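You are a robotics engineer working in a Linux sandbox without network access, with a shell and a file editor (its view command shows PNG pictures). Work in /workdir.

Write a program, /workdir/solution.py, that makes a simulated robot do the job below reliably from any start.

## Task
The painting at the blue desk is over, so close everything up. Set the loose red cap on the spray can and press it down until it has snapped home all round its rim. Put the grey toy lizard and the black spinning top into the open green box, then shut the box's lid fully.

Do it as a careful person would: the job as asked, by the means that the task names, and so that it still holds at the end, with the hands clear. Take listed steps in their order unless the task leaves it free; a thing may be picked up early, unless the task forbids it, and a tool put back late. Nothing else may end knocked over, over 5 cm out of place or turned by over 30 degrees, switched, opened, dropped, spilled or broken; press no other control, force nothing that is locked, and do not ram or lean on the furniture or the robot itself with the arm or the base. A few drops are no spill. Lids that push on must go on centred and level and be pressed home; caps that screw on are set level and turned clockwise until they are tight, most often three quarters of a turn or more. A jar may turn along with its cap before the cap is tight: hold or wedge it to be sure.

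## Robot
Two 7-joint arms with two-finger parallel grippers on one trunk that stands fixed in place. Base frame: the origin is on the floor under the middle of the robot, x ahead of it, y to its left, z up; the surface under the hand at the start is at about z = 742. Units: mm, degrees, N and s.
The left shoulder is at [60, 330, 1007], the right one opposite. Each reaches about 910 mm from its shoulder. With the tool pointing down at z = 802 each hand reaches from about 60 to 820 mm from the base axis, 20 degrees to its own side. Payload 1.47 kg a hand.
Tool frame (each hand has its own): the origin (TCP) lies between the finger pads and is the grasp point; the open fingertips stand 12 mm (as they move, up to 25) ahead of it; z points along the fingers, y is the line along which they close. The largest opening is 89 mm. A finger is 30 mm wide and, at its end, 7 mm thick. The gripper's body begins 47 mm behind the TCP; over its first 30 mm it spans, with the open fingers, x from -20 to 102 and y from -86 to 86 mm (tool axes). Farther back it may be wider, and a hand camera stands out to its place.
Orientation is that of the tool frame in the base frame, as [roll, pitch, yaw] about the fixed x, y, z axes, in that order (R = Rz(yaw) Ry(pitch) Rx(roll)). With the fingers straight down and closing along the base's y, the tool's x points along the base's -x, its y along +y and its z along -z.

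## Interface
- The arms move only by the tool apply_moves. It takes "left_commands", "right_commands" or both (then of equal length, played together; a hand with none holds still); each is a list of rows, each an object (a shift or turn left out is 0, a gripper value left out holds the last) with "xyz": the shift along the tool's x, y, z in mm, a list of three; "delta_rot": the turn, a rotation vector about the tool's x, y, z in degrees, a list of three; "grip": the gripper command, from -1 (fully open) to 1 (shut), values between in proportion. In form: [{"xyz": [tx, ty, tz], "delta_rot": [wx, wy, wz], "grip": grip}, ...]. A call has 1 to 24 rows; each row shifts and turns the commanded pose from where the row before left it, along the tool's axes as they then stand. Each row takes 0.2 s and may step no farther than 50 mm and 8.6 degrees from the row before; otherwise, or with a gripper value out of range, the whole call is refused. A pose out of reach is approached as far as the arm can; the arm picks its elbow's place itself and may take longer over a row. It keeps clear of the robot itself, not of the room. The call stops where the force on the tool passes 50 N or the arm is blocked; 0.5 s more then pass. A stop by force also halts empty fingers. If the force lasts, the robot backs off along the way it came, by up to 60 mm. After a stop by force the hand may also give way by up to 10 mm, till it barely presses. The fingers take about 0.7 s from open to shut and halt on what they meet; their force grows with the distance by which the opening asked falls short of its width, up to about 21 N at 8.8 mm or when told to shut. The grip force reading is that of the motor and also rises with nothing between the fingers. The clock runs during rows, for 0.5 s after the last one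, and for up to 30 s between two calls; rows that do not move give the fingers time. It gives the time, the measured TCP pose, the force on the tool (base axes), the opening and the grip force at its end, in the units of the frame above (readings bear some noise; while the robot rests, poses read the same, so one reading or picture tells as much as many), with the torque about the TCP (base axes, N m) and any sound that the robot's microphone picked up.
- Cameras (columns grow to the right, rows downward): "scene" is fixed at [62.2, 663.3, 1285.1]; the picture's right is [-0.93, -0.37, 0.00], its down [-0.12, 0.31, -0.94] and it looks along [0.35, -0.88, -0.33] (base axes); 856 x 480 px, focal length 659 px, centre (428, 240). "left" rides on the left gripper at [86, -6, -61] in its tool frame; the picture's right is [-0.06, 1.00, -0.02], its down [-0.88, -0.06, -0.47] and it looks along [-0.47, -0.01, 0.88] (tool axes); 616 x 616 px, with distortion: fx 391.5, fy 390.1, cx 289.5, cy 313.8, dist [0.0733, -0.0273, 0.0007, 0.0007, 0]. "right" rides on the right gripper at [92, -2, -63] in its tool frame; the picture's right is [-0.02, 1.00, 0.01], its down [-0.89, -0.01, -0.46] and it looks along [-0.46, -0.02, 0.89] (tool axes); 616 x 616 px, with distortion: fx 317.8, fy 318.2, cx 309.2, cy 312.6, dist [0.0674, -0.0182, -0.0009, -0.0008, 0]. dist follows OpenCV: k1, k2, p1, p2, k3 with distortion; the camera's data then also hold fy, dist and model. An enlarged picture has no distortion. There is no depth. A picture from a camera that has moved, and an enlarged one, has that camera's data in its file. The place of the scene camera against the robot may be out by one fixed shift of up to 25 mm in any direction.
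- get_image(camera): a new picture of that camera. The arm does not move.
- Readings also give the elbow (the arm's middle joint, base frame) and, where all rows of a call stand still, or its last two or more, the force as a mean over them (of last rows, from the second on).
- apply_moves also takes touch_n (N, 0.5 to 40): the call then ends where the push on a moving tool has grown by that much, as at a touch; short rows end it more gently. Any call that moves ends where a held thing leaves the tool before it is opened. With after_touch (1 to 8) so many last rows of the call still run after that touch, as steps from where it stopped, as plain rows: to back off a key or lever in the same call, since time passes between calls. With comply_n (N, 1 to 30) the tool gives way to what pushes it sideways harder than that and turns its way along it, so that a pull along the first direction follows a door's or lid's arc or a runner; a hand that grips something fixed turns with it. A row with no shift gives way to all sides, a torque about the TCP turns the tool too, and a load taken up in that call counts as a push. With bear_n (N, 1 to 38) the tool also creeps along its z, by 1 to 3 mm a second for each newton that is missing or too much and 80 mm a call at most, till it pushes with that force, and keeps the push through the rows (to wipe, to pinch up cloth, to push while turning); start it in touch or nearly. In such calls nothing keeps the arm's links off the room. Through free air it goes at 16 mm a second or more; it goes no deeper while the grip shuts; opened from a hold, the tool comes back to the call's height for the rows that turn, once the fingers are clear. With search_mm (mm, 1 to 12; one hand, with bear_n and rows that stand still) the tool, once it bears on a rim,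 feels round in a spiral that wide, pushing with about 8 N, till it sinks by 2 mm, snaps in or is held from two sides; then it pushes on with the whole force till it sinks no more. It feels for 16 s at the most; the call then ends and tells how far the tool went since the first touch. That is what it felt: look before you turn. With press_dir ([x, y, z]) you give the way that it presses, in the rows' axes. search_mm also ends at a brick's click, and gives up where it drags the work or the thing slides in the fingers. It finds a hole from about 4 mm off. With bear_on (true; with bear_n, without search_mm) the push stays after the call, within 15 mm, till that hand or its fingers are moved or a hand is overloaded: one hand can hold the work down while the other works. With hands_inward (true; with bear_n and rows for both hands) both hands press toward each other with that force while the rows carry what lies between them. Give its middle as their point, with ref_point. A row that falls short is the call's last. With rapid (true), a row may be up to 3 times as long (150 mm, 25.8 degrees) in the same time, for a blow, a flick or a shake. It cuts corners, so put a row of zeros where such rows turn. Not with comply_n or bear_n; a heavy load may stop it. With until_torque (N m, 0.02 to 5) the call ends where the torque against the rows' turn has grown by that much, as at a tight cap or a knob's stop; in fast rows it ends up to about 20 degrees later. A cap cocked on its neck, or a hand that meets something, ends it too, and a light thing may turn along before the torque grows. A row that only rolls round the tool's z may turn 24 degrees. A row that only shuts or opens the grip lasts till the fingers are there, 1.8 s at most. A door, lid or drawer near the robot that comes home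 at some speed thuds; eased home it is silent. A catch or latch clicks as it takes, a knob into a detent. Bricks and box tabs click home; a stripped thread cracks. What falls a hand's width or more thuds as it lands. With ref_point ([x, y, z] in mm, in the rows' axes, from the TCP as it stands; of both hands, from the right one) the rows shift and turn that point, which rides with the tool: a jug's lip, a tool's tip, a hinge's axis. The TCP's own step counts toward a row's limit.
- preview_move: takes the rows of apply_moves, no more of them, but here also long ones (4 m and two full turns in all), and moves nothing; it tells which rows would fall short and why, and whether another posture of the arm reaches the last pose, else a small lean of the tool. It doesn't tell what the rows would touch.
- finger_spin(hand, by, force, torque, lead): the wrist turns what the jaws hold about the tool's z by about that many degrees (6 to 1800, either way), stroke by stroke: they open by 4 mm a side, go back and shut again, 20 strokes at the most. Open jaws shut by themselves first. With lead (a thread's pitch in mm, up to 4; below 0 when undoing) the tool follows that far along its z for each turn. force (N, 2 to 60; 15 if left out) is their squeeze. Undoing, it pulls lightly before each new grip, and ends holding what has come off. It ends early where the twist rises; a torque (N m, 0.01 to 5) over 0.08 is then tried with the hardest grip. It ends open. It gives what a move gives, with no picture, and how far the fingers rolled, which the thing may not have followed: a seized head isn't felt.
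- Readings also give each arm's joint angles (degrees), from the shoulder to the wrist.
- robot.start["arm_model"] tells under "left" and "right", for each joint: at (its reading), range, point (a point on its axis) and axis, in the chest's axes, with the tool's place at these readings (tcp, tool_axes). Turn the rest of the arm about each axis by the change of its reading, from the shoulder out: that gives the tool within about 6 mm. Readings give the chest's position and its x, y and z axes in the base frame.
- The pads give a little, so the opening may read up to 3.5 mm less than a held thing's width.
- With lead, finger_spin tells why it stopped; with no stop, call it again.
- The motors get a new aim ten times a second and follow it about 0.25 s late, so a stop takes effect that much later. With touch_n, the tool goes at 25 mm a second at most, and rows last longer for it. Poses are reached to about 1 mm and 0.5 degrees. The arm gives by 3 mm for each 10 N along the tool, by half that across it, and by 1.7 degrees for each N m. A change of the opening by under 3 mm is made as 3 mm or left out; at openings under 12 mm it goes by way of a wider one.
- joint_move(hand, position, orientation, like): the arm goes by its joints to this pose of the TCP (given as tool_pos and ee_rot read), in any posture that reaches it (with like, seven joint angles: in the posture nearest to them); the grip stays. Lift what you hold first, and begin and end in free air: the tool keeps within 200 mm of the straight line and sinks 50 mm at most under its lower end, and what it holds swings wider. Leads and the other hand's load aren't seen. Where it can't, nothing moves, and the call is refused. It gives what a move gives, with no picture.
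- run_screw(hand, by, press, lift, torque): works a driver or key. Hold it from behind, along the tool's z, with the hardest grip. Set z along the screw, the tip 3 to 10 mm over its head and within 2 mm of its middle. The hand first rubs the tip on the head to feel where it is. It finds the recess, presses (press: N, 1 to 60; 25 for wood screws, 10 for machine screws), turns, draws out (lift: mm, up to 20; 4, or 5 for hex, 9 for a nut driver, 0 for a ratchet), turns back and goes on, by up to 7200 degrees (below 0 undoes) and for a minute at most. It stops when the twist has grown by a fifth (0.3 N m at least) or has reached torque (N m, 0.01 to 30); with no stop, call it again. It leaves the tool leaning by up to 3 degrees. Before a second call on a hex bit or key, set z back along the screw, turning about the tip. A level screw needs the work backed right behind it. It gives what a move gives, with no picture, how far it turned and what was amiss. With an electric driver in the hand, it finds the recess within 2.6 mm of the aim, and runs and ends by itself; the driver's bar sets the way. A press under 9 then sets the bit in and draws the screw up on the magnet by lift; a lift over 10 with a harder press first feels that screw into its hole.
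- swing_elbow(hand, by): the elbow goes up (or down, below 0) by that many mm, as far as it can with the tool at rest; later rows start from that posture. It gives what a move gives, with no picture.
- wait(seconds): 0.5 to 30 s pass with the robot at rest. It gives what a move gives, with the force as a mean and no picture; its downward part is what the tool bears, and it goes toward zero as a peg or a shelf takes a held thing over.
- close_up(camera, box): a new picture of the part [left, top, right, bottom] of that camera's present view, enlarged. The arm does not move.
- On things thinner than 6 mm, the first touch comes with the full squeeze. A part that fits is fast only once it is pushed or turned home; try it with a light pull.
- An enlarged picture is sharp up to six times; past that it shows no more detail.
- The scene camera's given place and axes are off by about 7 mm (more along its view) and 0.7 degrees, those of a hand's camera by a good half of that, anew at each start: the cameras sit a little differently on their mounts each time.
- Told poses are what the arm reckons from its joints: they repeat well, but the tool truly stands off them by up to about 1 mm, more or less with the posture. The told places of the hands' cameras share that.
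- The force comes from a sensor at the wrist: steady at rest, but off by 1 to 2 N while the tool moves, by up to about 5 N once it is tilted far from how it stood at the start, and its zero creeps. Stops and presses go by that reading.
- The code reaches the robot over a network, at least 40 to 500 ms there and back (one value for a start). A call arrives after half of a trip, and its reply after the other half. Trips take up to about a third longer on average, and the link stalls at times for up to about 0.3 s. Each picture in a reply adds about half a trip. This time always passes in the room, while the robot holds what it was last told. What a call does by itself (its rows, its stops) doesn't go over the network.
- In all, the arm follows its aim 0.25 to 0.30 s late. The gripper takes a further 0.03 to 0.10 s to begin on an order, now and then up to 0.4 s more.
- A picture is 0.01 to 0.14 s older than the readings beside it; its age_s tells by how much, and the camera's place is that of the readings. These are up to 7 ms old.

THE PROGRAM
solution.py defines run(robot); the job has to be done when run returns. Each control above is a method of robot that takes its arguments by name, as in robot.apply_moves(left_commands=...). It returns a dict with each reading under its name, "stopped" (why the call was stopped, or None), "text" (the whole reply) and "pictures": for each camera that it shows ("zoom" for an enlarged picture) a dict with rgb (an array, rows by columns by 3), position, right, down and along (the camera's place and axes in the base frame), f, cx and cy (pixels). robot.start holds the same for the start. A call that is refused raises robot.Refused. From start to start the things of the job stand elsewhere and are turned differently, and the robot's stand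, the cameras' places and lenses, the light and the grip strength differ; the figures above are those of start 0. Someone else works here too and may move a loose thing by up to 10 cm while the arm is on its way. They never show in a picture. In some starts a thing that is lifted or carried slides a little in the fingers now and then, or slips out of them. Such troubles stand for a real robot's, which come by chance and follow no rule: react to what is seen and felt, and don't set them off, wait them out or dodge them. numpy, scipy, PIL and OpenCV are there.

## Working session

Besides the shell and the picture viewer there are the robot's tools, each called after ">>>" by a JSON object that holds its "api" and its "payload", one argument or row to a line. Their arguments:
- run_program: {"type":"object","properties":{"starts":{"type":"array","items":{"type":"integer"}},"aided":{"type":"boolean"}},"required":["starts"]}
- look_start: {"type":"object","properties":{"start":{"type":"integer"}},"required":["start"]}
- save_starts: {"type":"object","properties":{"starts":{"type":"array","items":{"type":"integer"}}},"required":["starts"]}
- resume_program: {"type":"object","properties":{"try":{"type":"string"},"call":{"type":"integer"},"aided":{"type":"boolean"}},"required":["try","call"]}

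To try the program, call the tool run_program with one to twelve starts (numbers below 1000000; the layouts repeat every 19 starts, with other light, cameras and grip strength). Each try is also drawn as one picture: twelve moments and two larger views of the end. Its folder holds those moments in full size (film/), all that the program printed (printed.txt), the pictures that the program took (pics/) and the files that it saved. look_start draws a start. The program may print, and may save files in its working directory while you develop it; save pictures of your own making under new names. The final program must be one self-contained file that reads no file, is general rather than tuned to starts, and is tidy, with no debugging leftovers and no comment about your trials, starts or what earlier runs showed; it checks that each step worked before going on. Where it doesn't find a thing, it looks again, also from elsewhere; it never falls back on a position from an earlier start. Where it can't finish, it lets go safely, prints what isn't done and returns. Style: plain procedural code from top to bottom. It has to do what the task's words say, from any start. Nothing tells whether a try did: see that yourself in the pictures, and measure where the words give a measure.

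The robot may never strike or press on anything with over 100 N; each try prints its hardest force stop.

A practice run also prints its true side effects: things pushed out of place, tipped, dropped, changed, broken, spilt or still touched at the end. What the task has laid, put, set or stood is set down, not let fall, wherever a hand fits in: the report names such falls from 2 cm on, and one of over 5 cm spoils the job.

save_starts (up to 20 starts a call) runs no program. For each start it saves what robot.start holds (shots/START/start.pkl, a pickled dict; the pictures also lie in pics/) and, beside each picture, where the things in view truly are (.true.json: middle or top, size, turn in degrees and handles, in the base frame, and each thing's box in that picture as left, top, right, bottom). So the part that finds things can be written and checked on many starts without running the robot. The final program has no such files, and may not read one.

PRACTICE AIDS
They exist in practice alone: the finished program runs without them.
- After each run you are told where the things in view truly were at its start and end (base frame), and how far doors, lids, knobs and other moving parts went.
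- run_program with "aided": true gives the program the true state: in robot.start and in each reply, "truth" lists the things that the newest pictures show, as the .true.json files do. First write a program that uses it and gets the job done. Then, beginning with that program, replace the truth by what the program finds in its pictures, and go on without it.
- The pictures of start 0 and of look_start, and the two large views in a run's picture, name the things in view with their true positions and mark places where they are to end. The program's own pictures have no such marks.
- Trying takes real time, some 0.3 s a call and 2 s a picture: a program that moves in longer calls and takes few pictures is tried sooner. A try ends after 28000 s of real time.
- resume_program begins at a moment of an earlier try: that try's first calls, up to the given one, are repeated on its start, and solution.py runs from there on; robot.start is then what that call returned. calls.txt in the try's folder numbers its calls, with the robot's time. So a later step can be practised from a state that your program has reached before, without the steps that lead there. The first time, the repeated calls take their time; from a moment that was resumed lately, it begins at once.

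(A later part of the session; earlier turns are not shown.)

```bash
cd /workdir && cat src/d_hands.py
```

```text
# ---------------------------------------------------------------- looking and handling

def look(job, hand):
    """A view from a hand's camera, once the arm has settled."""
    note(job, job.robot.wait(seconds=0.7))
    picture = job.robot.get_image(camera=hand)['pictures'][hand]
    return view_of(picture, present(job, hand), job.mount[hand])


def survey(job, hand, poses):
    """Views from these poses, or from beside them in a later attempt, with open fingers."""
    aside = np.sin(-2 * job.attempt) * np.array([35, 0, 0, 0, 0, -12])
    views = []
    for pose in poses:
        travel(job, hand, pose + aside)
        if not views:
            grip(job, hand, FULL_OPENING)
        views.append(look(job, hand))
        if hand == 'right':
            tuck_elbow(job)
    if not job.mount[hand].any():
        job.mount[hand] = find_mount(views)
    return [remount(view, job.mount[hand]) for view in views]


def found(name, thing, shares, least=0.45):
    """Accept what a search gives only if two views agree with it."""
    if np.sort(shares)[-2] < least:
        raise Trouble(f'the {name} is not found')
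    return thing


def confirm(job, hand, name, thing):
    """A new view, which has to show the thing where it is thought to be."""
    view = look(job, hand)
    _, shares = fit_outline([view], OUTLINES[name], thing, [2, 2, 1, 0, 0, 1, 0], tries=8)
    if shares[0] < 0.3:
        raise Trouble(f'the {name} is not where it should be')
    return view


def aloft(job, pose):
    """The pose lifted clear of the things, but under the ceiling that slopes down on the right."""
    clear = np.clip(1245 + 0.72 * pose[1], job.desk + 140, job.desk + 290)
    return at_height(pose, max(pose[2], clear))


def travel(job, hand, pose):
    """Go to a pose, staying aloft all the way."""
    way = np.linspace(present(job, hand), pose, 4)[1:]
    move(job, hand, *(aloft(job, passed) for passed in way))


def hand_points(opening):
    """Points along the outer edges of a hand and its camera, in the tool's frame."""
    tip, half = tip_reach(opening), opening / 2
    side, camera = (np.linspace(corners[:-1], corners[1:], 6).reshape(-1, 3) for corners in (
        [(16, half + 8, tip), (16, half + 15, tip - 40), (8, 58.5 + 0.65 * half, tip - 78),
         (21, 52, -52), (32, 50, -140), (36, 36, -250),
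         (56, 18, -130), (56, 18, -90), (21, 18, -49)],
        [(72, 20, -66), (110, 20, -58), (110, 20, -95), (56, 18, -130)]))
    points = np.r_[side, side * [-1, 1, 1], camera, [(0, half + 8, tip)]]
    return np.r_[points, points * [1, -1, 1]]


def in_can_or_box(job, points):
    x, y, z = np.moveaxis(relative(job.can, points), -1, 0)
    can = (np.hypot(x, y) < np.minimum(0.5, 2.85 - z)) & (z < CAN_HEIGHT)
    x, y, z = np.moveaxis(relative(job.box, points), -1, 0)
    return can | (np.abs(x) < 57) & (np.abs(y) < 80) & (z < np.where(x < 28, 101 + 0.63 * x, 240))


def space_round(job, thing):
    """A block of points, 5 mm apart, that stands on the desk."""
    steps = lattice([-200, -200, 0], [200, 200, 300], 5).reshape(81, 81, -1, 3)
    return steps + np.r_[thing[:2], job.desk]


def nearness(filled, margin):
    """By how much each point of a space is nearer than margin to what is filled, or under that."""
    block = np.flip(np.cumsum(np.flip(filled), 2)) > 0
    block[0, 0, 0] = True  # distances need something to count from
    room = 5 * (ndimage.distance_transform_edt(~block) - ndimage.distance_transform_edt(block))
    return np.maximum(margin - room, 0)


def clearest(job, grasps, space, *dangers):
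    """Of grasps (pose, width, dislike), one that has not failed and that keeps the hand away
    from the can, the box and the other dangers in that space."""
    dangers += (8 * nearness(in_can_or_box(job, space), 12),)

    def cost(grasp):
        pose, width, dislike = grasp
        cells = (pose[:3] + hand_points(width + 12) @ axes_of(pose).T - space[0, 0, 0]).T / 5
        near = sum(np.linalg.norm(ndimage.map_coordinates(danger, cells, order=1))
                   for danger in dangers)
        failed = sum(np.exp(-np.sum(((pose - other) / [8, 8, 8, 12, 12, 25]) ** 2))
                     for other in job.failed)
        return dislike + near + 100 * failed

    return min(grasps, key=cost)[:2]


def push_lead_aside(job, cap):
    """Come down anew on the side where the cap first stood, and push with the back of a finger."""
    here = present(job, 'left')
    aside = np.r_[(job.cap_place - cap[:3])[:2], 0]
    aside = unit(aside) * min(np.linalg.norm(aside), 75)
    way = [120 * UP, 120 * UP + aside, 15 * UP + aside, 15 * UP]
    if feel(job, 'left', *(shifted(here, shift) for shift in way), step=8) > 6:
        raise Trouble('what lies across the cap does not give way')


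def pick_up(job, hand, name, thing, views, grasp, width, spread, mount=None):
    """Come down round a thing, looking again on the way, and take hold of it.
    Give the thing as the close views show it."""
    job.failed.append(grasp)  # till it has worked
    opening = max(width + PLAY[name], 25)
    grip(job, hand, opening)
    travel(job, hand, aloft(job, shifted(grasp, [-35, 0, 0])))
    if hand == 'right':
        tuck_elbow(job)
    feel(job, hand, aloft(job, grasp), step=8)
    for height in (105, 45):
        if feel(job, hand, shifted(grasp, height * UP), step=8) > 6:
            raise Trouble(f'the way down to the {name} is blocked')
        views = views + [confirm(job, hand, name, thing)]
        grasp_on_thing = relative(thing, grasp[:3])
        thing, _ = fit_outline(views, OUTLINES[name], thing, spread, mount, tries=12)
        grasp = np.r_[placed(thing, grasp_on_thing), grasp[3:]]
    under_lead = name == 'cap' and job.attempt > 0 and cap_is_crossed(views[-1], thing)
    if under_lead:
        push_lead_aside(job, thing)
    move(job, hand, at_height(grasp, present(job, hand)[2] + 1), exact=True)

    beyond = 5 if name == 'lizard' else 0  # it is so flat that the fingers feel for the desk
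    if feel(job, hand, shifted(grasp, -beyond * UP), force=3, step=3) > beyond + 4.5:
        raise Trouble(f'the fingers do not get round the {name}')
    view = confirm(job, hand, name, thing)
    if under_lead and cap_is_crossed(view, thing):
        raise Trouble('something lies across the cap')

    job.held = grip(job, hand, width - 12, gently=True)
    if abs(job.held - width) > 4.5:
        grip(job, hand, opening, gently=True)
        raise Trouble(f'the fingers have missed the {name}')
    job.failed.pop()
    job.holder, job.trail = hand, [present(job, hand)]
    return thing


def carry(job, hand, *poses, exact=False):
    """Move calmly with a thing in the hand, and remember the way."""
    job.trail += poses
    move(job, hand, *poses, step=20, exact=exact)


def let_go(job, hand, wider):
    job.holder = None
    grip(job, hand, job.held + wider, gently=True)


def back_off(job, hand):
    """Put back what the hand still holds, by the way it came, and lift the hand clear."""
    if job.holder == hand:
        places = (job.trail - present(job, hand))[:, :3]
        far, legs = (np.linalg.norm(ways, axis=1) for ways in (places, np.diff(places, axis=0)))
        passed = np.argmin(far[:-1] + far[1:] - legs)
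        move(job, hand, *job.trail[passed:0:-1], shifted(job.trail[0], 30 * UP), step=20)
        feel(job, hand, job.trail[0], force=3)
        let_go(job, hand, 8)
        job.failed.append(job.trail[0])
    move(job, hand, aloft(job, present(job, hand)), step=20)
```

```bash
cd /workdir && cat src/e_task.py
```

```text
# ---------------------------------------------------------------- the cap

def slant_of(cap, grasp):
    """Where the cap's open end points: at 0 toward the wrist, at 90 toward the camera."""
    x, _, z = axes_of(cap)[:, 2] @ axes_of(grasp)
    return np.degrees(np.arctan2(x, -z))


def cap_grasps(cap):
    """Across its diameter or, upside down, by its wall. A toppled cap's top has to stay free."""
    diameter, axis = cap[6], -axes_of(cap)[:, 2]
    depth, yaws = 5, range(-20, 240, 8)
    if abs(axis[2]) < 0.97:
        depth, yaws = 9, np.clip((bearing(axis) + np.array([38, 218])) % 360 - 38, -25, 308)
    spans = [(0, diameter, 0)]
    if axis[2] < -0.97:
        spans += [(side * (diameter / 2 - 3), 7, 20) for side in (-1, 1)]
    grasps = []
    for (aside, width, dislike), yaw, pitch in product(spans, yaws, range(-30, 31, 10)):
        place = placed(upright(cap[:3], yaw), [-pitch / 6, aside, tip_reach(width) - depth])
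        pose = pose_at(place, yaw, pitch)
        if lean_of(cap) < TOPPLED or -75 < slant_of(cap, pose) < 105:
            grasps.append((pose, width, dislike + abs(yaw - 10) / 15 + (pitch - 7) ** 2 / 60))
    return grasps


def pick_up_cap(job, views, cap):
    """Take the cap and begin to lift it, drawing it out from under what may overhang it."""
    space, bare = space_round(job, cap), [blue_desk(view) for view in views]
    beside_or_beyond = (space[..., 0] > cap[0] - 60) & (space[..., 2] < job.desk + 150)
    danger = 1.4 * nearness(hidden(views, bare, space) & beside_or_beyond, 20)
    grasp, width = clearest(job, cap_grasps(cap), space, danger)
    if job.cap_lifted:
        cap = pick_up(job, 'left', 'cap', cap, views, grasp, width, [2, 2, 2, 3, 3, 0, 1])
    else:
        cap = pick_up(job, 'left', 'cap', cap, views, grasp, width, [2, 2, 2, 0, 0, 0, 2],
                      job.mount['left'])
        job.cap_lifted, job.desk = True, cap[2] - cap[6] * CAP_TOP[2]
        job.can, _ = fit_outline(views, can_outline, at_height(job.can, job.desk),
                                 [3, 3, 1, 0, 0, 0, 1])
    grasp = present(job, 'left')
    away = -2 * AROUND[hidden(views, bare, cap[:3] + 0.8 * cap[6] * AROUND + 105 * UP)].sum(0)
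    lifts = [(shifted(grasp, share * away + 60 * UP), width, -15 * share) for share in (0, 0.5, 1)]
    carry(job, 'left', clearest(job, lifts, space)[0])
    return moved(cap, grasp, present(job, 'left'))


def cap_in_hand(view, cap, grasp):
    """Where a view shows the held cap, which may have slid since it was taken."""
    cap, shares = seek_outline([view], cap_outline, [moved(cap, grasp, view.pose)],
                               lattice([-10] * 3, [10] * 3, 1), [2, 2, 2, 3, 3, 0, 0])
    if shares[0] < 0.35:
        raise Trouble('the cap is not seen in the fingers')
    return cap


def set_cap_on_can(job, hand, cap):
    """Carry the cap level over the can, look at both again, and push it down."""
    grasp = present(job, hand)
    seats = [(moved(grasp, cap, upright(placed(job.can, CAN_SEAT) - 10 * UP, cap[5] + turn)),
              cap[6], abs(turn) / 5) for turn in range(-60, 61, 10) if -25 < grasp[5] + turn < 305]
    seat, _ = clearest(job, seats, space_round(job, job.can))
    job.failed.append(seat)  # till it has worked
    over = shifted(seat, job.can[6] * (CAN_HEIGHT * UP + CAP_TOP - CAN_SEAT) + 24 * UP)
    carry(job, hand, at_height(grasp, over[2]), over)
    view = confirm(job, hand, 'can', job.can)
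    job.can, _ = fit_outline([view], can_outline, job.can, [3, 3, 0, 0, 0, 0, 0])
    cap = cap_in_hand(view, cap, grasp)
    seated = moved(view.pose, cap, upright(placed(job.can, CAN_SEAT), cap[5]))
    carry(job, hand, at_height(seated, over[2]), exact=True)
    if feel(job, hand, shifted(seated, -10 * UP), force=3, step=2.5) > 18:
        raise Trouble('the cap does not go down over the can')
    job.failed.pop()
    press(job, hand, 28, 'snap')
    let_go(job, hand, 14)


def hand_cap_over(job, cap):
    """Turn a fallen cap upright: give it top first to the right hand, which goes to the can."""
    grasp = present(job, 'left')
    slant, place = slant_of(cap, grasp), [380, 20, job.desk + 350]
    offer = pose_at(place, 90, -90 - slant) if slant < 40 else pose_at(place, 270, 90 - slant)
    carry(job, 'left', at_height(grasp, job.desk + 280), offer)
    cap = cap_in_hand(look(job, 'left'), cap, grasp)

    take = pose_at(placed(cap, 0.6 * CAP_TOP), 0, roll=90)
    survey(job, 'right', [pose_at([330, -300, 1030], 30), pose_at([360, -175, 1055], 10, roll=45),
                          shifted(take, [0, -130, 0])])
    grip(job, 'right', cap[6] + PLAY['cap'])
    move(job, 'right', shifted(take, [0, -45, 0]), exact=True)
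    if feel(job, 'right', take, force=3, step=3) > 6:
        raise Trouble('the right hand does not get round the cap')
    held = grip(job, 'right', cap[6] - 12, gently=True)
    let_go(job, 'left', 20)
    job.holder, job.held, job.trail = 'right', held, job.trail[:3]
    move(job, 'left', shifted(offer, [0, 70, 0]), pose_at([330, 380, 1100], 60))
    carry(job, 'right', pose_at(job.can[:3] + 300 * UP, 60))
    tuck_elbow(job, 35)
    return moved(cap, take, present(job, 'right'))


def press_cap_home(job):
    """Press on the cap with shut fingers: in its middle, then round its rim."""
    cap = shifted(job.can, job.can[6] * CAN_SEAT)
    touch = pose_at(placed(cap, CAP_TOP) + tip_reach(0) * UP, 20)
    here = present(job, 'left')
    move(job, 'left', at_height(here, max(here[2], touch[2] + 20)), shifted(touch, 65 * UP))
    confirm(job, 'left', 'cap', cap)
    grip(job, 'left', 0)
    for offset in [np.zeros(3)] + [0.22 * cap[6] * heading(angle) for angle in (20, 110, 200, 290)]:
        above = shifted(touch, offset + 14 * UP)
        move(job, 'left', above)
        if not 3 < feel(job, 'left', shifted(above, -24 * UP), force=3, step=2) < 18:
            raise Trouble('the cap does not sit on the can')
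        press(job, 'left', 36, 'snap')
        move(job, 'left', above)
    move(job, 'left', shifted(touch, 65 * UP))
    grip(job, 'left', FULL_OPENING)
    confirm(job, 'left', 'cap', cap)
    if 'snap' not in job.heard:
        raise Trouble('the cap has not snapped home')


def cap_the_can(job):
    untwist_left_arm(job)
    poses = [pose_at([385, 160, 1075], 0), pose_at([455, 140, 1065], 10, -22)]
    poses += [pose_at([385, 90, 1075], yaw) for yaw in (10, 57, 104, 151)]
    toward_can = 0.7 * min(job.can[1] - 90, 40) if job.cap_lifted else 0
    views = survey(job, 'left', [shifted(pose, [0, toward_can, 0]) for pose in poses])
    cap = found('cap', *search_cap(views, job.desk, job.mount['left'], fallen=job.cap_lifted))
    if job.cap_place is None:
        job.cap_place, job.desk = cap[:3], cap[2] - cap[6] * CAP_TOP[2]
    on_can = job.cap_lifted and np.hypot(*(cap - job.can)[:2]) < 40
    if not on_can:
        job.can = found('can', *search_can(views, job.desk, cap[6]))
    if not on_can or lean_of(cap) > 5:
        job.box, _ = search_box(views, job.desk)
        cap = pick_up_cap(job, views, cap)
        if lean_of(cap) < TOPPLED:
            set_cap_on_can(job, 'left', cap)
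        else:
            try:
                set_cap_on_can(job, 'right', hand_cap_over(job, cap))
            finally:
                if lean_of(present(job, 'right')) > 60 and job.holder != 'right':
                    move(job, 'right', shifted(present(job, 'right'), [0, -80, 0]))
                back_off(job, 'right')
                park_right_hand(job)
    press_cap_home(job)
    move(job, 'left', at_height(present(job, 'left'), 1080), pose_at([330, 300, 1080], 30))


# ---------------------------------------------------------------- the toys and the box

def box_pose(job, ahead, left, height, pitch=0, roll=0, turn=27):
    """A pose counted from the middle of the box's foot, ahead toward its hinge."""
    yaw = job.box[5]
    place = job.box[:3] + ahead * heading(yaw) + left * heading(yaw + 90) + height * UP
    return pose_at(place, yaw, pitch, roll, turn)


def find_box(job, all_round=False):
    """Views from all round also put the turn of the camera's mount right."""
    yaws = (149, 106, 63, 20) if all_round else (50,)
    poses = [pose_at([380, -170, 1055], yaw) for yaw in yaws]
    poses += [pose_at([380, -240, 1055], 15), pose_at([450, -220, 1045], 20, -22)]
    views = survey(job, 'right', poses)
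    job.box = found('box', *search_box(views, job.desk, job.mount['right'] if all_round else None))
    return views


def look_at_box(job):
    move(job, 'right', box_pose(job, -45, 0, 285, 5), box_pose(job, -10, 0, 280, -15))
    grip(job, 'right', FULL_OPENING)
    return confirm(job, 'right', 'box', job.box)


def roomiest(job, name, toy, views, shares, grasps):
    """The grasp of a toy that keeps clear of the low things round it and the tall ones beyond."""
    bare = [even_desk(view) | silhouette(view, name, toy) & (share > 0.85 * shares.max())
            for view, share in zip(views, shares)]
    space = space_round(job, toy)
    standing = hidden(views, bare, space).cumprod(2)
    heights = 5 * ndimage.maximum_filter(standing.sum(2), 7) * standing[..., 0]
    low = space[..., 2] - job.desk < np.minimum(heights[..., None], 55) - 1
    tall = standing * (space[..., 0] > toy[0])
    return clearest(job, grasps, space, 5 * nearness(low, 11), 2 * nearness(tall, 0))


def lizard_grasps(lizard, desk):
    """By its flanks, just over its legs; on its back, by the legs' ends; or else end to end."""
    across, height = (22, 4.5) if lean_of(lizard) < 90 else (40, 0)
    spans = [(along, across, height, 0, abs(along)) for along in (0, -12, 12, -24, 24)]
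    spans += [(aside, 69, 0, 90, 30 + abs(aside)) for aside in (0, -6, 6, -12, 12)]
    grasps = []
    for shift, width, height, turn, dislike in spans:
        place = lizard[:3] + shift * heading(lizard[5] + turn)
        place[2] = desk + height + tip_reach(width)
        for yaw in np.arange((lizard[5] + turn + 25) % 180 - 25, 215, 180):
            pose = in_reach('right', pose_at(place, yaw))
            uneven = width * abs(axes_of(pose)[2, 1])  # one fingertip stands higher
            grasps.append((pose, width, dislike + abs(yaw - 90) / 20 + 8 * uneven ** 2))
    return grasps


def pick_up_lizard(job, views):
    lizard, shares = search_lizard(views, *TOY_AREA, job.desk + 4)
    grasps = lizard_grasps(found('lizard', lizard, shares), job.desk)
    grasp, width = roomiest(job, 'lizard', lizard, views, shares, grasps)
    return pick_up(job, 'right', 'lizard', lizard, views, grasp, width, [3, 3, 4, 8, 8, 3, 0.01])


def top_grasps(top):
    """Across its disc, or by its foot if that is uppermost."""
    axis = -axes_of(top)[:, 2]
    width, middle = (22, placed(top, -37 * UP)) if axis[2] < -0.85 else (50, top[:3])
    place = middle + (tip_reach(width) - 11) * UP
    yaws = range(-15, 200, 15) if abs(axis[2]) > 0.85 else [(bearing(axis) - 5) % 180 + 5]
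    return [(pose_at(place, yaw, 10), width, abs(yaw - 70) / 10) for yaw in yaws]


def pick_up_top(job, views):
    top, shares = search_top(views, *TOY_AREA, job.desk, fallen=job.attempt > 0)
    grasps = top_grasps(found('top', top, shares, 0.53))
    grasp, width = roomiest(job, 'top', top, views, shares, grasps)
    top = pick_up(job, 'right', 'top', top, views, grasp, width, [3, 3, 3, 2, 2, 0, 0.01])
    return np.r_[placed(top, -12 * UP), top[3:]]


def put_in_box(job, toy, side):
    """Carry a toy low to the box, slip it in under the open lid, and set it down on that side."""
    grasp = present(job, 'right')
    behind, hang = (grasp - toy[:6])[:3] @ heading(grasp[5]), grasp[2] - job.desk
    if grasp[0] > job.box[0] + 90:
        free = np.r_[job.box[:2] + [20, -190], grasp[2]]  # on the bare desk to the box's right
        carry(job, 'right', at_height(grasp, job.desk + 100),
              pose_at([grasp[0] - 75, free[1], job.desk + 100], 75, 10),
              pose_at(free + 35 * UP, 40, 10))
        job.trail[:-1] = [moved(grasp, upright(grasp[:3], grasp[5]), upright(free, 40))]
        if job.held > 60:
            raise Trouble('so wide a grip does not fit into the box: the toy has to be taken anew')
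    else:
        carry(job, 'right', at_height(grasp, job.desk + 180))
    way_in = [(-36, -150, hang + 118, 8), (-34, 7 * side, hang + 118, 15),
              (-11, 7 * side, 120, 22), (-1, 15 * side, max(hang - 5, 41), 13.5)]
    beside, before, entry, inside = (
        box_pose(job, ahead + 0.4 * behind, left, height, pitch + 0.2 * behind, 8.5 * side)
        for ahead, left, height, pitch in way_in)
    carry(job, 'right', beside)
    tuck_elbow(job, 68)
    carry(job, 'right', before)
    confirm(job, 'right', 'box', job.box)
    try:
        feel(job, 'right', entry, inside)
        if present(job, 'right')[2] - hang > job.desk + 32:
            raise Trouble('the way into the box is blocked')
        let_go(job, 'right', 7)
    finally:
        move(job, 'right', entry, before, step=15)


def stow(job, pick_up_toy, side):
    views = find_box(job)
    covered = floor_covered(look_at_box(job), job.box)
    if job.attempt == 0 or covered < job.covered + 2:
        move(job, 'right', box_pose(job, -30, -100, 285))
        tuck_elbow(job)
        far, right = job.box[0] + 265, min(job.box[1] - 150, -340)
        views += survey(job, 'right', [
            pose_at([340, -335, 1000], 45, -20), pose_at([400, right - 5, 995], 15, -15),
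            pose_at([far - 160, right, 995], 5, 8), pose_at([far - 30, -350, 995], 20, -15),
            pose_at([far, -335, 1010], 85, -22), pose_at([far, -360, 980], 125, -18)])
        put_in_box(job, pick_up_toy(job, views), side)
        covered = floor_covered(look_at_box(job), job.box)
        if covered < job.covered + 2:
            raise Trouble('the toy is not seen in the box')
    job.covered = covered


def shut_lid(job):
    """Draw the lid down with shut fingers, round its hinge, and press its front till it clicks."""
    find_box(job)
    scale = job.box[6]
    arc = [box_pose(job, 50 * scale + 17 - radius * np.cos(np.radians(angle)), 0,
                    122 * scale + 24 + radius * np.sin(np.radians(angle)))
           for angle, radius in zip(range(100, -1, -10), [92] * 9 + [100] * 2)]
    move(job, 'right', at_height(arc[0], job.desk + 295))
    grip(job, 'right', 0)
    if feel(job, 'right', arc[0]) > 15:
        raise Trouble('the fingers do not get behind the lid')
    above = box_pose(job, -40 * scale, 0, 140 * scale)
    move(job, 'right', *arc[1:], above, step=10)
    if not 5 < feel(job, 'right', shifted(above, -40 * UP), force=3, step=2) < 30:
        raise Trouble('the lid does not lie on the box')
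    press(job, 'right', 36, 'click')
    move(job, 'right', above)
    view = look_at_box(job)
    opening = placed(job.box, lattice([-30, -50, 100], [20, 50, 100], 5))
    if 'click' not in job.heard or seen_in(view, coloured(view, GREEN), opening).mean() > 0.5:
        raise Trouble('the lid has not clicked shut')


# ---------------------------------------------------------------- the job

def get_ready(job):
    unwind(job, 'right')
    unwind(job, 'left')
    park_right_hand(job)


def park_right_hand(job):
    for pose in (pose_at([310, -260, 1060], 20), pose_at([330, -400, 955], 40)):
        tuck_elbow(job, 50)
        move(job, 'right', pose)
    tuck_elbow(job, 45)


def change_hands(job):
    move(job, 'right', pose_at([330, -280, 1045], 80))
    tuck_elbow(job, 65)
    find_box(job, all_round=True)


def went_well(job, step, *arguments):
    try:
        step(job, *arguments)
    except (Trouble, job.robot.Refused) as trouble:
        print(f'{step.__name__}: {trouble}')
        return False
    return True


def persist(job, hand, step, *arguments):
    """Attempt a step till it has worked, backing off after each trouble."""
    for attempt in range(ATTEMPTS):
        job.attempt = attempt
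        if went_well(job, step, *arguments):
            return True
        if not (went_well(job, back_off, hand) or went_well(job, back_off, hand)):
            break
    return False


def run(robot):
    job = SimpleNamespace(robot=robot, read=dict(robot.start), heard='', attempt=0,
                          mount={'left': np.zeros(6), 'right': np.zeros(6)},
                          desk=ROUGH_DESK, can=None, box=None, covered=0.0, cap_place=None,
                          cap_lifted=False, holder=None, held=0.0, trail=[], failed=[])
    steps = [('parking the right hand', 'right', get_ready),
             ('capping the spray can', 'left', cap_the_can),
             ('finding the box', 'right', change_hands),
             ('putting the grey lizard into the box', 'right', stow, pick_up_lizard, 1),
             ('putting the spinning top into the box', 'right', stow, pick_up_top, -1),
             ('shutting the box', 'right', shut_lid)]
    for number, (_, *step) in enumerate(steps):
        if not persist(job, *step):
            print('Not done:', '; '.join(name for name, *_ in steps[number:]))
            return
    print('Done: the can is capped, both toys are in the box, and its lid is shut.')
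```

```bash
cd /workdir && cat dev/mock.py; ls dev runs | head -100
```

```text
"""Kinematics-only run of the whole program; perception replaced by truth."""
import sys,collections,os
from arm import *
import arm
W=pickle.load(open('/workdir/dev/worlds.pkl','rb'))
SRC=sys.argv[3] if len(sys.argv)>3 else '/workdir/src'
G={}
for f in 'a_head b_motion c_camera c_shapes c_things d_hands e_task'.split(): exec(compile(open(f'{SRC}/{f}.py').read(),f,'exec'),G)
from types import SimpleNamespace as NS
from scipy.spatial.transform import Rotation
g=NS(**G); UP=g.UP
import opt_box2 as ob,functools
hand_pts=functools.lru_cache(None)(lambda w:ob.hand(w)[::2])
ROOM={}
def ceil(p):
    y=(p[...,:2]-ROOM['o'])@ROOM['y']+53
    return ((1456+ROOM['z']-742+0.724*(y+205))-p[...,2])*0.81
HP=g.hand_points(60)
def chain():
    f=sys._getframe(); c={}
    while f:
        if f.f_code.co_filename in ('d_hands','e_task','b_motion'): c.setdefault(f.f_code.co_name,f)
        f=f.f_back
    return c
def tag():
    c=chain(); return '<'.join(f'{k}:{f.f_lineno}' for k,f in c.items() if k not in('play','move','feel','carry','note','went_well','persist','run','survey','grip'))[:60]
class Mock:
    class Refused(Exception): pass
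    def __init__(s,S,rng,slip):
        s.q={h:np.array(S[h+'_joint angles'],float) for h in('left','right')}; s.w={'left':88.7,'right':88.7}; s.rec=[]; s.rng=rng; s.slip=slip; s.start=s.read(); s.start['arm_model']=S['arm_model']; s.log=[]; s.rows=0
    def read(s,stopped=None):
        r={'stopped':stopped}
        for h in s.q:
            P,A,t,R=fk(h,s.q[h]); r.update({h+'_tool_pos':t,h+'_ee_rot':Rotation.from_matrix(R).as_euler('xyz',degrees=True),h+'_joint angles':s.q[h].copy(),h+'_elbow':P[3],h+'_grip_width':s.w[h],h+'_wrist_force':np.zeros(3)})
        return r
    def mark(s,h,tg):
        P,A,t,R=fk(h,s.q[h]); lo,hi=MOD[h]['range'].T; m=np.minimum(s.q[h]-lo,hi-s.q[h])
        bc=40
        if h=='right' and 'shut_lid' not in tg and np.linalg.norm(t-s.things['box'][:3])<330:
            X=g.relative(s.things['box'],t+np.r_[hand_pts(int(s.w[h])),s.toy]@R.T)+ob.O; bc=ob.ni.map_coordinates(ob.D,X.T,order=1,cval=40).min()
        s.rec.append((h,tg,np.r_[m,np.linalg.norm([P[3][0]+60,P[3][1],max(P[3][2]-980,0)])-80,bc,min(ceil(P[3]),ceil(P[4]))-52,ceil(t+HP@R.T).min(),swivel(P)*(1 if h=='right' else -1)],t))
    def apply_moves(s,left_commands=None,right_commands=None,**kw):
        h='left' if left_commands else 'right'; rows=left_commands or right_commands; _,_,p,R=fk(h,s.q[h]); tg=tag(); c=chain(); n0=len(s.rec); lo,hi=MOD[h]['range'].T; stopped=None
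        for k,row in enumerate(rows):
            if 'grip' in row: s.w[h]=(1-row['grip'])*44.35+(12 if s.gripping else 0)
            d=np.array(row.get('xyz',[0,0,0]),float); w=np.radians(row.get('delta_rot',[0,0,0]))
            if not(d.any() or w.any()): continue
            s.rows+=1; n=int(max(np.linalg.norm(d)/12,np.linalg.norm(w)/.05))+1; d=R@d
            for _ in range(n):
                p=p+d/n; R=R@rod(w/n); q=step(h,s.q[h],p,R); bad=(q<lo)|(q>hi)
                if bad.any(): q=step(h,s.q[h],p,R,np.where(bad,1e-4,1.))
                s.q[h]=np.clip(s.q[h]+np.clip(q-s.q[h],-15,15),lo,hi)
            if k==len(rows)-1: s.q[h]=np.clip(step(h,s.q[h],p,R),lo,hi)
            s.mark(h,tg)
            if 'carry' in c and s.rng.random()<s.slip: s.drop(c,p); s.w[h]-=12; stopped='the held thing left the tool'; break
        s.log.append((h,tg,np.int32(p),np.int32(s.q[h]),np.int32(np.r_[np.min([x[2][-5:-1] for x in s.rec[n0:]],0),s.rec[-1][2][-1]]) if s.rec[n0:] else 0,stopped))
        return s.read(stopped)
    gripping=False; toy=np.zeros((0,3))
    def drop(s,c,p):
        s.toy=s.toy[:0]
        name='cap' if 'cap_the_can' in c else c['stow'].f_locals['pick_up_toy'].__name__[8:]; t=s.things[name]
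        t[:2]=p[:2]+s.rng.normal(0,15 if name=='lizard' else 35,2); t[5]=s.rng.uniform(0,360); b=s.things['box']
        if name!='cap' and t[1]>b[1]-130: t[1]=b[1]-130-s.rng.uniform(0,60)
        t[0]=max(t[0],250)
        if name=='top' and s.rng.random()<.5: t[2]=s.desk+24; t[3:5]=71*g.heading(t[5])[:2]
        if name=='cap' and s.rng.random()<.3: t[2]=s.desk+32; t[3:5]=90*g.heading(t[5])[:2]; t[5]=0
    def swing_elbow(s,hand,by):
        h=hand; P,A,p,R=fk(h,s.q[h]); z=P[3][2]+by; tg=tag(); lo,hi=MOD[h]['range'].T
        for _ in range(80):
            P,A,t,_=fk(h,s.q[h]); J=np.r_[cross(A,t-P).T/300,A.T]; n=np.linalg.svd(J)[2][6]; dz=np.radians((cross(A[:3],P[3]-P[:3]).T@n[:3])[2])
            if abs(z-P[3][2])<3 or abs(dz)<.05: break
            q=step(h,s.q[h]+n*np.clip((z-P[3][2])/dz,-3,3),p,R)
            if (q<lo).any() or (q>hi).any(): break
            s.q[h]=q
        s.mark(h,tg); s.log.append((h,'swing '+tg,np.int32(p),np.int32(s.q[h]),np.int32(s.rec[-1][2][-5:]),None)); return s.read()
    def wait(s,**k): return s.read()
    def joint_move(s,hand,like,**k): s.q[hand]=np.array(like,float); return s.read()
ONE=np.ones(6)
def play_one(seed,slip=None,wide=True):
    rng=np.random.default_rng(seed); T,S=W[list(W)[seed%len(W)]]; desk=T['spray can']['foot_top_z'][0]; D=T['spray can']['size'][2]/2.7
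    r=Mock(S,rng,(0.02 if rng.random()<.5 else 0) if slip is None else slip); r.desk=desk; b=T['green parts box']; xy=lambda k:np.array(T[k]['centre'][:2])
    th=r.things=dict(cap=g.upright([*xy('lid'),desk+.39*D],0,D),can=g.upright([*xy('spray can'),desk],0,D),box=g.upright([*xy('green parts box'),desk]+2.5*g.heading(b['yaw']+90),b['yaw']+90),
        lizard=g.upright([*xy('grey'),desk+4],T['grey']['yaw']+180),top=g.upright([*xy('spinning top'),desk+44]))
    f=T['spool feeder lid']; ROOM.update(o=np.array(f['centre'][:2]),y=g.unit(np.array(f['axis'][:2])),z=desk)
    if wide: th['box'][[0,1,5]]+=rng.uniform(-1,1,3)*[15,20,6]
    shove=rng.choice(['cap','lizard','top','','','','']); r.inbox=set(); out=[]
    def confirm(job,hand,name,thing):
        nonlocal shove
        if name==shove and 'pick_up' in chain():
            shove=''; th[name][:2]+=rng.uniform(40,100)*g.heading(rng.uniform(0,360))[:2]; raise g.Trouble('shoved')
        return NS(pose=g.present(job,hand))
    def clearest(job,grasps,space,*d):
        return min(grasps,key=lambda x:x[2]+(rng.uniform(0,60) if len(grasps)>15 else rng.uniform(0,15))+100*sum(np.exp(-np.sum(((x[0]-o)/[8,8,8,12,12,25])**2)) for o in job.failed))[:2]
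    def feel(job,hand,*p,**k):
        d=g.feel(job,hand,*p,**{**k,'step':12}); who=sys._getframe(1).f_code.co_name
        return 10 if who=='press_cap_home' or who=='shut_lid' and k else d
    def grip(job,hand,o,gently=False):
        r.gripping=gently and o<r.w[hand]; w=g.grip(job,hand,o); r.gripping=False
        c=chain()
        r.toy=r.toy[:0]
        if 'pick_up' in c and gently and hand=='right':
            n=c['pick_up'].f_locals['name']; _,_,p,R=fk(hand,r.q[hand]); r.toy=(g.placed(th[n],g.OUTLINES[n](np.array([0,1,-300.]))[:,0])-p)@R; r.grasp=n,g.present(job,hand)
        if 'let_go' in c and 'back_off' in c and hand=='right' and hasattr(r,'grasp'): th[r.grasp[0]][:]=g.moved(th[r.grasp[0]],r.grasp[1],g.present(job,hand))
        if 'let_go' in c and 'put_in_box' in c: r.inbox.add(c['stow'].f_locals['side'])
        return w
    def press(job,hand,f,sound): job.heard+=sound
    G.update(look=lambda job,hand:NS(pose=g.present(job,hand)),find_mount=lambda v:ONE,remount=lambda v,m:v,confirm=confirm,clearest=clearest,feel=feel,grip=grip,press=press,
        fit_outline=lambda v,o,t,*a,**k:(t,ONE),cap_in_hand=lambda v,c,gr:g.moved(c,gr,v.pose),blue_desk=lambda v:0,cap_is_crossed=lambda *a:False,hidden=lambda v,b,p:np.zeros(p.shape[:-1],bool),nearness=lambda *a:0,
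        space_round=lambda *a:np.zeros((1,1,1,3)),roomiest=lambda job,n,t,v,s,gr:clearest(job,gr,0),floor_covered=lambda *a:10*len(r.inbox),coloured=lambda *a:0,seen_in=lambda *a:0*ONE,
        print=lambda *a:(out.append(' '.join(a)),r.log.append(out[-1])),**{'search_'+k:(lambda *a,k=k,**kw:(th[k].copy(),ONE)) for k in th})
    G['run'](r); r.out=out; return r
def summary(seed):
    r=play_one(seed); S={}
    for h,tg,v,t in r.rec:
        v=np.r_[v,-v[-1]]; S[h,tg]=np.minimum(S.get((h,tg),v),v)
    return seed,S,r.out,r.rows
if __name__=='__main__':
    if sys.argv[1]=='one':
        r=play_one(int(sys.argv[2])); print(r.things['box'])
        for l in r.log: print(*((l,) if isinstance(l,str) else [x for x in l if x is not None]))
    else:
        import multiprocessing as mp
        R=mp.Pool(2).map(summary,range(int(sys.argv[1]),int(sys.argv[2]))); A=collections.defaultdict(list); C=collections.defaultdict(list)
        for seed,S,out,_ in R:
            for k,v in S.items(): A[k].append(np.r_[v,seed])
            for o in set(re.sub(r'\[.*','',o) for o in out): C[o[:70]].append(seed)
        names='q1 q2 q3 q4 q5 q6 q7 trunk box ceil hceil swivel -swivel'.split(); lim=[8,8,8,8,8,8,6,20,3,30,10,-999,-110]
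        for k,v in sorted(A.items()):
            if k[0][0] not in os.environ.get('H','lr'): continue
            v=np.array(v); bad=[f'{n} {v[:,i].min():.0f} (#{int(v[v[:,i].argmin(),-1])}, {(v[:,i]<lim[i]).sum()}/{len(v)})' for i,n in enumerate(names) if v[:,i].min()<lim[i]]
            if bad: print(k[0][0],k[1],*bad,sep=' | ')
        for o,s in sorted(C.items()): print(len(s),o,s[:6])
        print('rows',np.mean([x[3] for x in R]))
dev:
arm.py
base.py
cam.py
capsets.py
clear.pkl
conf.py
cover.py
data.py
drops.py
e1.py
ed.py
feas.pkl
inhand.py
kin.py
lay.py
lg.py
mock.py
mont.py
mounts.pkl
mounts_joint.pkl
mounts_sift.pkl
o1.txt
old_hands.py
old_things.py
opt_box.py
opt_box2.py
opt_box3.py
opt_box4.py
opt_box5.py
opt_way.py
pv.py
room.py
seg.py
show.py
sift_camera.py
simarm.py
sm.py
solution_041.py
src_030
src_031
src_033b
src_041
src_before_flow
src_before_handover
src_before_map
t1.py
t2.py
t_arm.py
t_block.py
t_box0.py
t_box1.py
t_cal.py
t_cal2.py
t_cal3.py
t_cap.py
t_cap0.py
t_cap23.py
t_clear.py
t_clear2.py
t_clear3.py
t_edge.py
t_feas.py
t_feas2.py
t_feas3.py
t_find.py
t_fing.py
t_fing2.py
t_free.py
t_hid.py
t_hollow.py
t_in.py
t_joint.py
t_lbox.py
t_lead.py
t_liz.py
t_liz2.py
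t_m3.py
t_m4.py
t_mask.py
t_mount.py
t_near.py
t_near2.py
t_null.py
t_plan.py
t_prof.py
t_ref.py
t_rel.py
t_room.py
t_shove.py
t_top0.py
t_toymap.py
t_toys.py
t_twist.py
t_twist2.py
t_twist3.py
t_twist4.py
twist.npy
twist2.npy
world.py
```

```bash
cd /workdir && cat src/z_dbg.py; ls runs/041*; cat runs/041_start75/printed.txt
```

```text
import pickle as _pk, traceback as _tb, sys as _sys
np.set_printoptions(precision=1, suppress=True, linewidth=200)
T = {}; META = []; NCALL = [0]; LOG = []
def brief(n):
    t = T.get(n)
    return t and ' '.join(str(int(x)) for x in t['centre']) + ''.join(f' {k[0]}{t[k]:g}' for k in ('tilt', 'yaw', 'now') if k in t)
def _take(r):
    L = r.get('truth') or []
    for t in L:
        n = t['name']
        if n == 'toy lizard':
            both = [u for u in L if u['name'] == n]
            if len(both) == 2 and 'black' not in T: n = 'grey' if t['centre'][0] == max(u['centre'][0] for u in both) else 'black'
            elif 'black' in T: n = 'black' if np.linalg.norm(np.subtract(t['centre'], T['black']['centre'])) < 10 else 'grey'
            else: continue
        T[n] = t
class _Spy:
    def __init__(s, robot):
        s.r = robot; s.start = {k: v for k, v in robot.start.items() if k != 'truth'}; s.Refused = robot.Refused; _take(robot.start); s.last = {}
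    def call(s, name, kw):
        f = _sys._getframe(); chain = {}
        while f: chain[f.f_code.co_name] = f.f_locals; f = f.f_back
        if name == 'apply_moves' and 'carry' in chain:
            thing = 'cap' if 'cap_the_can' in chain else chain['stow']['pick_up_toy'].__name__[8:]
            key = chain['carry']['hand'] + '_commands'; rows = kw[key]; w = chain['carry']['job'].held
            if DROP.get(thing) and (thing != 'cap' or 'set_cap_on_can' in chain and key[0] == 'l'):
                k = DROP[thing][0]; DROP[thing][0] -= len(rows)
                if k < len(rows):
                    DROP[thing].pop(0); rows[k]['grip'] = 1 - 2 * (w + 7) / 88.7
                    s.r.apply_moves(**{key: rows[:k + 3]}); NCALL[0] += 1
                    r = s.r.apply_moves(**{key: [{}, {}, {}, {'grip': 1 - 2 * (w - 12) / 88.7}]}); r['stopped'] = 'forced: the held thing left the tool'; print('  forced')
                    return r
        return getattr(s.r, name)(**kw)
    def __getattr__(s, name):
        def f(**kw):
            r = s.call(name, kw); NCALL[0] += 1; _take(r); r.pop('truth', None)
            h = kw.get('hand') or kw.get('camera') or ('left' if 'left_commands' in kw else 'right')
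            line = f'{NCALL[0]} {name} {h} '
            if h + '_tool_pos' in r and name != 'wait':
                line += f"t{r.get('clock')} {r[h+'_tool_pos']} {r[h+'_ee_rot']} w{r[h+'_grip_width']} F{r[h+'_wrist_force']} q{[int(x) for x in r[h+'_joint angles']]} e{[int(x) for x in r[h+'_elbow']]} {(r['stopped'] or '')[:40]}"
            line += f" {r.get('heard') or ''}"
            if name in ('apply_moves', 'swing_elbow'): line += ' '.join(l[:260] for l in r['text'].split('\n') if not l.startswith(('left_', 'right_', 'chest', 'clock', 'stop', 'heard')))
            for n in ('lid', 'spray can', 'grey', 'black', 'spinning top', 'green parts box', 'green parts box lid', 'nozzle tray', 'black tray', 'relief picture'):
                b = brief(n)
                if b != s.last.get(n): line += f' | {n}: {b}'; s.last[n] = b
            if name != 'wait' or len(line) > 20: LOG.append(line)
            return r
        return f
_run, _look, _found, _fit, _seek, _feel, _press, _clearest, _covered = run, look, found, fit_outline, seek_outline, feel, press, clearest, floor_covered
OUT = []
def print(*a):
    OUT.append(' '.join(str(x) for x in a)); LOG.append('## ' + OUT[-1])
def _who(k): return _sys._getframe(k + 1).f_code.co_name
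def look(job, hand):
    v = _look(job, hand); tag = _who(2) + (':' + _sys._getframe(1).f_locals['name'] if _who(1) == 'confirm' else '')
    META.append(dict(hand=hand, tag=tag, pose=v.pose, width=job.read[hand + '_grip_width'], truth=dict(T), call=NCALL[0], mount=job.mount[hand].copy(), desk=job.desk, box=job.box, can=job.can,
                     thing=_sys._getframe(1).f_locals.get('thing')))
    return v
def found(name, thing, shares, *a):
    print('  found', name, thing, np.int32(shares * 100)); return _found(name, thing, shares, *a)
def fit_outline(views, outline, guess, *a, **k):
    t, q = _fit(views, outline, guess, *a, **k)
    if _who(1) == 'confirm': print('  conf', _who(2), outline.__name__[:-8], (t - guess)[:3], int(q[0] * 100))
    return t, q
def seek_outline(views, outline, guesses, *a, **k):
    t, q = _seek(views, outline, guesses, *a, **k)
    if _who(1) == 'cap_in_hand': print('  held', (t - guesses[0])[:5], int(q[0] * 100))
    return t, q
def feel(job, hand, *a, **k):
    d = _feel(job, hand, *a, **k)
    if d > 2.5: print('  feel', _who(1), round(d, 1))
    return d
def press(job, hand, *a):
    z = present(job, hand)[2]; n = len(job.heard); _press(job, hand, *a); print('  press', round(z - job.desk, 1), round(present(job, hand)[2] - z, 1), job.heard[n:])
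def clearest(*a):
    g = _clearest(*a)
    if len(a[1]) == 3 and _who(1) == 'pick_up_cap' and a[1][0][2] == 0: print('  lift', (g[0] - a[1][0][0])[:2], (a[1][2][0] - a[1][0][0])[:2])
    else: print('  grasp', g[0], round(g[1], 1))
    return g
def floor_covered(*a):
    c = _covered(*a); print('  covered', c); return c
_lg = lizard_grasps
def lizard_grasps(*a): return [g for g in _lg(*a) if not LONG or a[0][0] < 600 or g[1] > 60]
DROP = {}
LONG = False
FORCE = {}; ONLY_CAP = False
_change = change_hands
def change_hands(job):
    if ONLY_CAP: raise StopIteration
    _change(job)
def run(robot):
    rng = np.random.default_rng(int(abs(sum(robot.start['left_joint angles'])) * 1000))
    DROP.update({k: [int(rng.integers(*x)) for x in v] for k, v in FORCE.items()}); LOG.append(str(DROP))
    try: _run(_Spy(robot))
    except StopIteration: print('Done: cap')
    except Exception: print(_tb.format_exc()[-900:])
    finally:
        open('out.txt', 'w').write('\n'.join(OUT) + '\n'); open('log.txt', 'w').write('\n'.join(LOG) + '\n'); _pk.dump(META, open('meta.pkl', 'wb'))
runs/041_start70:
calls.txt
film
film.png
pics
printed.txt
solution.py

runs/041_start71:
calls.txt
film
film.png
pics
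printed.txt
solution.py

runs/041_start72:
calls.txt
film
film.png
pics
printed.txt
solution.py

runs/041_start73:
calls.txt
film
film.png
pics
printed.txt
solution.py

runs/041_start74:
calls.txt
film
film.png
pics
printed.txt
solution.py

runs/041_start75:
calls.txt
film
film.png
pics
printed.txt
solution.py

runs/041_start76:
calls.txt
film
film.png
pics
printed.txt
solution.py

runs/041_start77:
calls.txt
film
film.png
pics
printed.txt
solution.py

runs/041_start78:
calls.txt
film
film.png
pics
printed.txt
solution.py

runs/041_start79:
calls.txt
film
film.png
pics
printed.txt
solution.py
stow: the right hand cannot reach [ 345. -169.  928.]
stow: the right hand cannot reach [ 343. -170.  926.]
stow: the top is not found
stow: the top is not found
stow: the top is not where it should be
stow: the top is not found
stow: the top is not found
stow: the right hand cannot reach [ 339. -169.  909.]
stow: the right hand cannot reach [ 340. -169.  906.]
stow: the right hand cannot reach [ 339. -169.  908.]
Not done: putting the spinning top into the box; shutting the box
```

```bash
cd /workdir/dev && export OMP_NUM_THREADS=1 && time H=r python mock.py 0 120 2>&1 | cut -c1-260
```

```text
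r | back_off:175 | q1 5 (#1, 4/59) | box 2 (#91, 1/59) | ceil 23 (#22, 1/59)
r | back_off:175<cap_the_can:149 | q7 0 (#22, 2/8)
r | hand_cap_over:99<cap_the_can:145 | trunk -9 (#54, 2/8) | -swivel -139 (#20, 8/8)
r | look_at_box:175<stow:276 | trunk 5 (#23, 12/120)
r | park_right_hand:316<cap_the_can:150 | q7 1 (#33, 3/8) | ceil 29 (#33, 1/8)
r | park_right_hand:316<get_ready:310 | ceil -27 (#6, 108/120) | hceil -12 (#49, 65/120)
r | pick_up:125<pick_up_lizard:212<stow:275 | q1 0 (#116, 10/120) | ceil 22 (#51, 6/120)
r | pick_up:125<pick_up_top:228<stow:275 | ceil 19 (#33, 2/120)
r | pick_up:127<pick_up_lizard:212<stow:275 | q1 0 (#1, 10/120) | box 1 (#33, 1/120)
r | pick_up:127<pick_up_top:228<stow:275 | box 0 (#12, 1/120) | ceil 29 (#33, 1/120)
r | pick_up:136<pick_up_lizard:212<stow:275 | q1 0 (#1, 4/120) | box 1 (#33, 1/120)
r | pick_up:136<pick_up_top:228<stow:275 | box 1 (#12, 1/120)
r | pick_up:139<pick_up_lizard:212<stow:275 | q1 0 (#1, 5/120) | box 0 (#33, 8/120)
r | pick_up:139<pick_up_top:228<stow:275 | box 0 (#22, 3/120)
r | put_in_box:238<stow:275 | q1 0 (#1, 5/120)
r | put_in_box:245<stow:275 | box 1 (#12, 8/33)
r | put_in_box:251<stow:275 | q2 0 (#83, 1/120) | trunk -25 (#83, 22/120) | -swivel -120 (#83, 3/120)
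r | put_in_box:253<stow:275 | trunk -1 (#23, 18/120)
r | put_in_box:256<stow:275 | trunk -15 (#63, 78/120) | box 1 (#83, 16/120)
r | put_in_box:261<stow:275 | trunk -10 (#49, 60/120)
r | set_cap_on_can:67<cap_the_can:145 | q7 2 (#22, 2/8)
r | set_cap_on_can:72<cap_the_can:145 | q7 2 (#22, 2/8)
r | set_cap_on_can:73<cap_the_can:145 | q7 2 (#22, 2/8) | box 1 (#81, 1/8)
r | travel:53<find_box:169<stow:265 | ceil 29 (#22, 1/120) | -swivel -110 (#91, 1/120)
r | travel:53<hand_cap_over:89<cap_the_can:145 | ceil 11 (#33, 5/8)
r | travel:53<pick_up:122<pick_up_lizard:212<stow:275 | ceil 18 (#51, 6/120)
r | travel:53<pick_up:122<pick_up_top:228<stow:275 | ceil 17 (#33, 1/120)
r | travel:53<stow:271 | ceil 21 (#33, 6/120)
r | tuck_elbow:178<hand_cap_over:89<cap_the_can:145 | ceil 16 (#33, 4/8)
r | tuck_elbow:178<park_right_hand:315<cap_the_can:150 | q7 0 (#22, 1/8)
r | tuck_elbow:178<park_right_hand:315<get_ready:310 | q7 0 (#34, 11/50) | ceil -48 (#21, 38/50) | hceil -30 (#21, 21/50)
r | tuck_elbow:178<pick_up:124<pick_up_top:228<stow:275 | ceil 23 (#33, 1/18)
r | tuck_elbow:178<put_in_box:252<stow:275 | trunk 15 (#100, 3/117)
r | tuck_elbow:178<unwind:196<get_ready:308 | ceil 26 (#16, 2/4)
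r | unwind:194<get_ready:308 | ceil 3 (#16, 2/4) | -swivel -117 (#45, 2/4)
120 Done: the can is capped, both toys are in the box, and its lid is shut [0, 1, 2, 3, 4, 5]
22 cap_the_can: shoved [3, 7, 16, 17, 22, 23]
19 cap_the_can: what was held has slipped from the fingers [3, 12, 20, 22, 32, 33]
29 stow: shoved [0, 1, 2, 13, 14, 20]
39 stow: what was held has slipped from the fingers [2, 3, 8, 11, 12, 18]
rows 708.55
real	1m0.001s
user	1m45.805s
sys	0m1.264s
```

```bash
cd /workdir && for s in 70 71 72 73 74 76 77 78 79; do echo "== $s"; cat runs/041_start$s/printed.txt; done; ls runs | tail -8; head -c 1500 runs/041_start75/calls.txt
```

```text
== 70
stow: the lizard is not where it should be
stow: the lizard is not where it should be
stow: the lizard is not where it should be
Done: the can is capped, both toys are in the box, and its lid is shut.
== 71
stow: so wide a grip does not fit into the box: the toy has to be taken anew
Done: the can is capped, both toys are in the box, and its lid is shut.
== 72
Done: the can is capped, both toys are in the box, and its lid is shut.
== 73
cap_the_can: what was held has slipped from the fingers
stow: the fingers do not get round the lizard
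stow: the lizard is not where it should be
stow: the lizard is not where it should be
stow: so wide a grip does not fit into the box: the toy has to be taken anew
Done: the can is capped, both toys are in the box, and its lid is shut.
== 74
stow: so wide a grip does not fit into the box: the toy has to be taken anew
stow: the lizard is not where it should be
Done: the can is capped, both toys are in the box, and its lid is shut.
== 76
Done: the can is capped, both toys are in the box, and its lid is shut.
== 77
Done: the can is capped, both toys are in the box, and its lid is shut.
== 78
Done: the can is capped, both toys are in the box, and its lid is shut.
== 79
stow: the lizard is not where it should be
stow: so wide a grip does not fit into the box: the toy has to be taken anew
stow: what was held has slipped from the fingers
Done: the can is capped, both toys are in the box, and its lid is shut.
041_start75
041_start76
041_start77
041_start78
041_start79
042_start75
043_start75
044_start75
1 1.4 s swing_elbow
2 3.5 s apply_moves
3 5.8 s apply_moves
4 7.1 s swing_elbow
5 9.2 s apply_moves
6 10.3 s apply_moves
7 11.9 s wait
8 12.2 s get_image
9 14.7 s apply_moves
10 16.3 s wait
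11 16.7 s get_image
12 18.5 s apply_moves
13 20.1 s wait
14 20.4 s get_image
15 22.9 s apply_moves
16 24.4 s wait
17 24.8 s get_image
18 27.2 s apply_moves
19 28.7 s wait
20 29.1 s get_image
21 31.5 s apply_moves
22 33.0 s wait
23 33.4 s get_image
24 46.3 s apply_moves
25 50.8 s apply_moves
26 53.1 s apply_moves
27 59.7 s apply_moves
28 61.2 s wait
29 61.6 s get_image
30 66.5 s apply_moves
31 68.2 s wait
32 68.7 s get_image
33 71.7 s apply_moves
34 75.8 s apply_moves
35 77.4 s wait
36 77.8 s get_image
37 80.7 s apply_moves
38 82.8 s apply_moves
39 86.3 s apply_moves
40 87.8 s wait
41 88.2 s get_image
42 90.2 s apply_moves
43 91.2 s apply_moves
44 92.4 s apply_moves
45 97.2 s apply_moves
46 98.8 s apply_moves
47 100.3 s apply_moves
48 101.8 s apply_moves
49 103.2 s apply_moves
50 104.8 s apply_moves
51 106.3 s apply_moves
52 108.4 s apply_moves
53 110.5 s apply_moves
54 112.3 s apply_moves
55 114.0 s wait
56 114.3 s get_image
57 116.4 s apply_moves
58 117.7 s apply_moves
59 120.4 s apply_moves
60 121.9 s apply_moves
61 123.4 s apply_moves
62 124.9 s apply_moves
63 126.4 s apply_moves
64 127.9 s apply_moves
65 129.4 s apply_moves
66 130.9 s apply_moves
67 132.4 s apply_moves
68 133.9 s apply_moves
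69 135.4 s apply_moves
70 136.9 s apply_moves
71 139.0 s apply_moves
72 140.1 s apply_moves
73 
```

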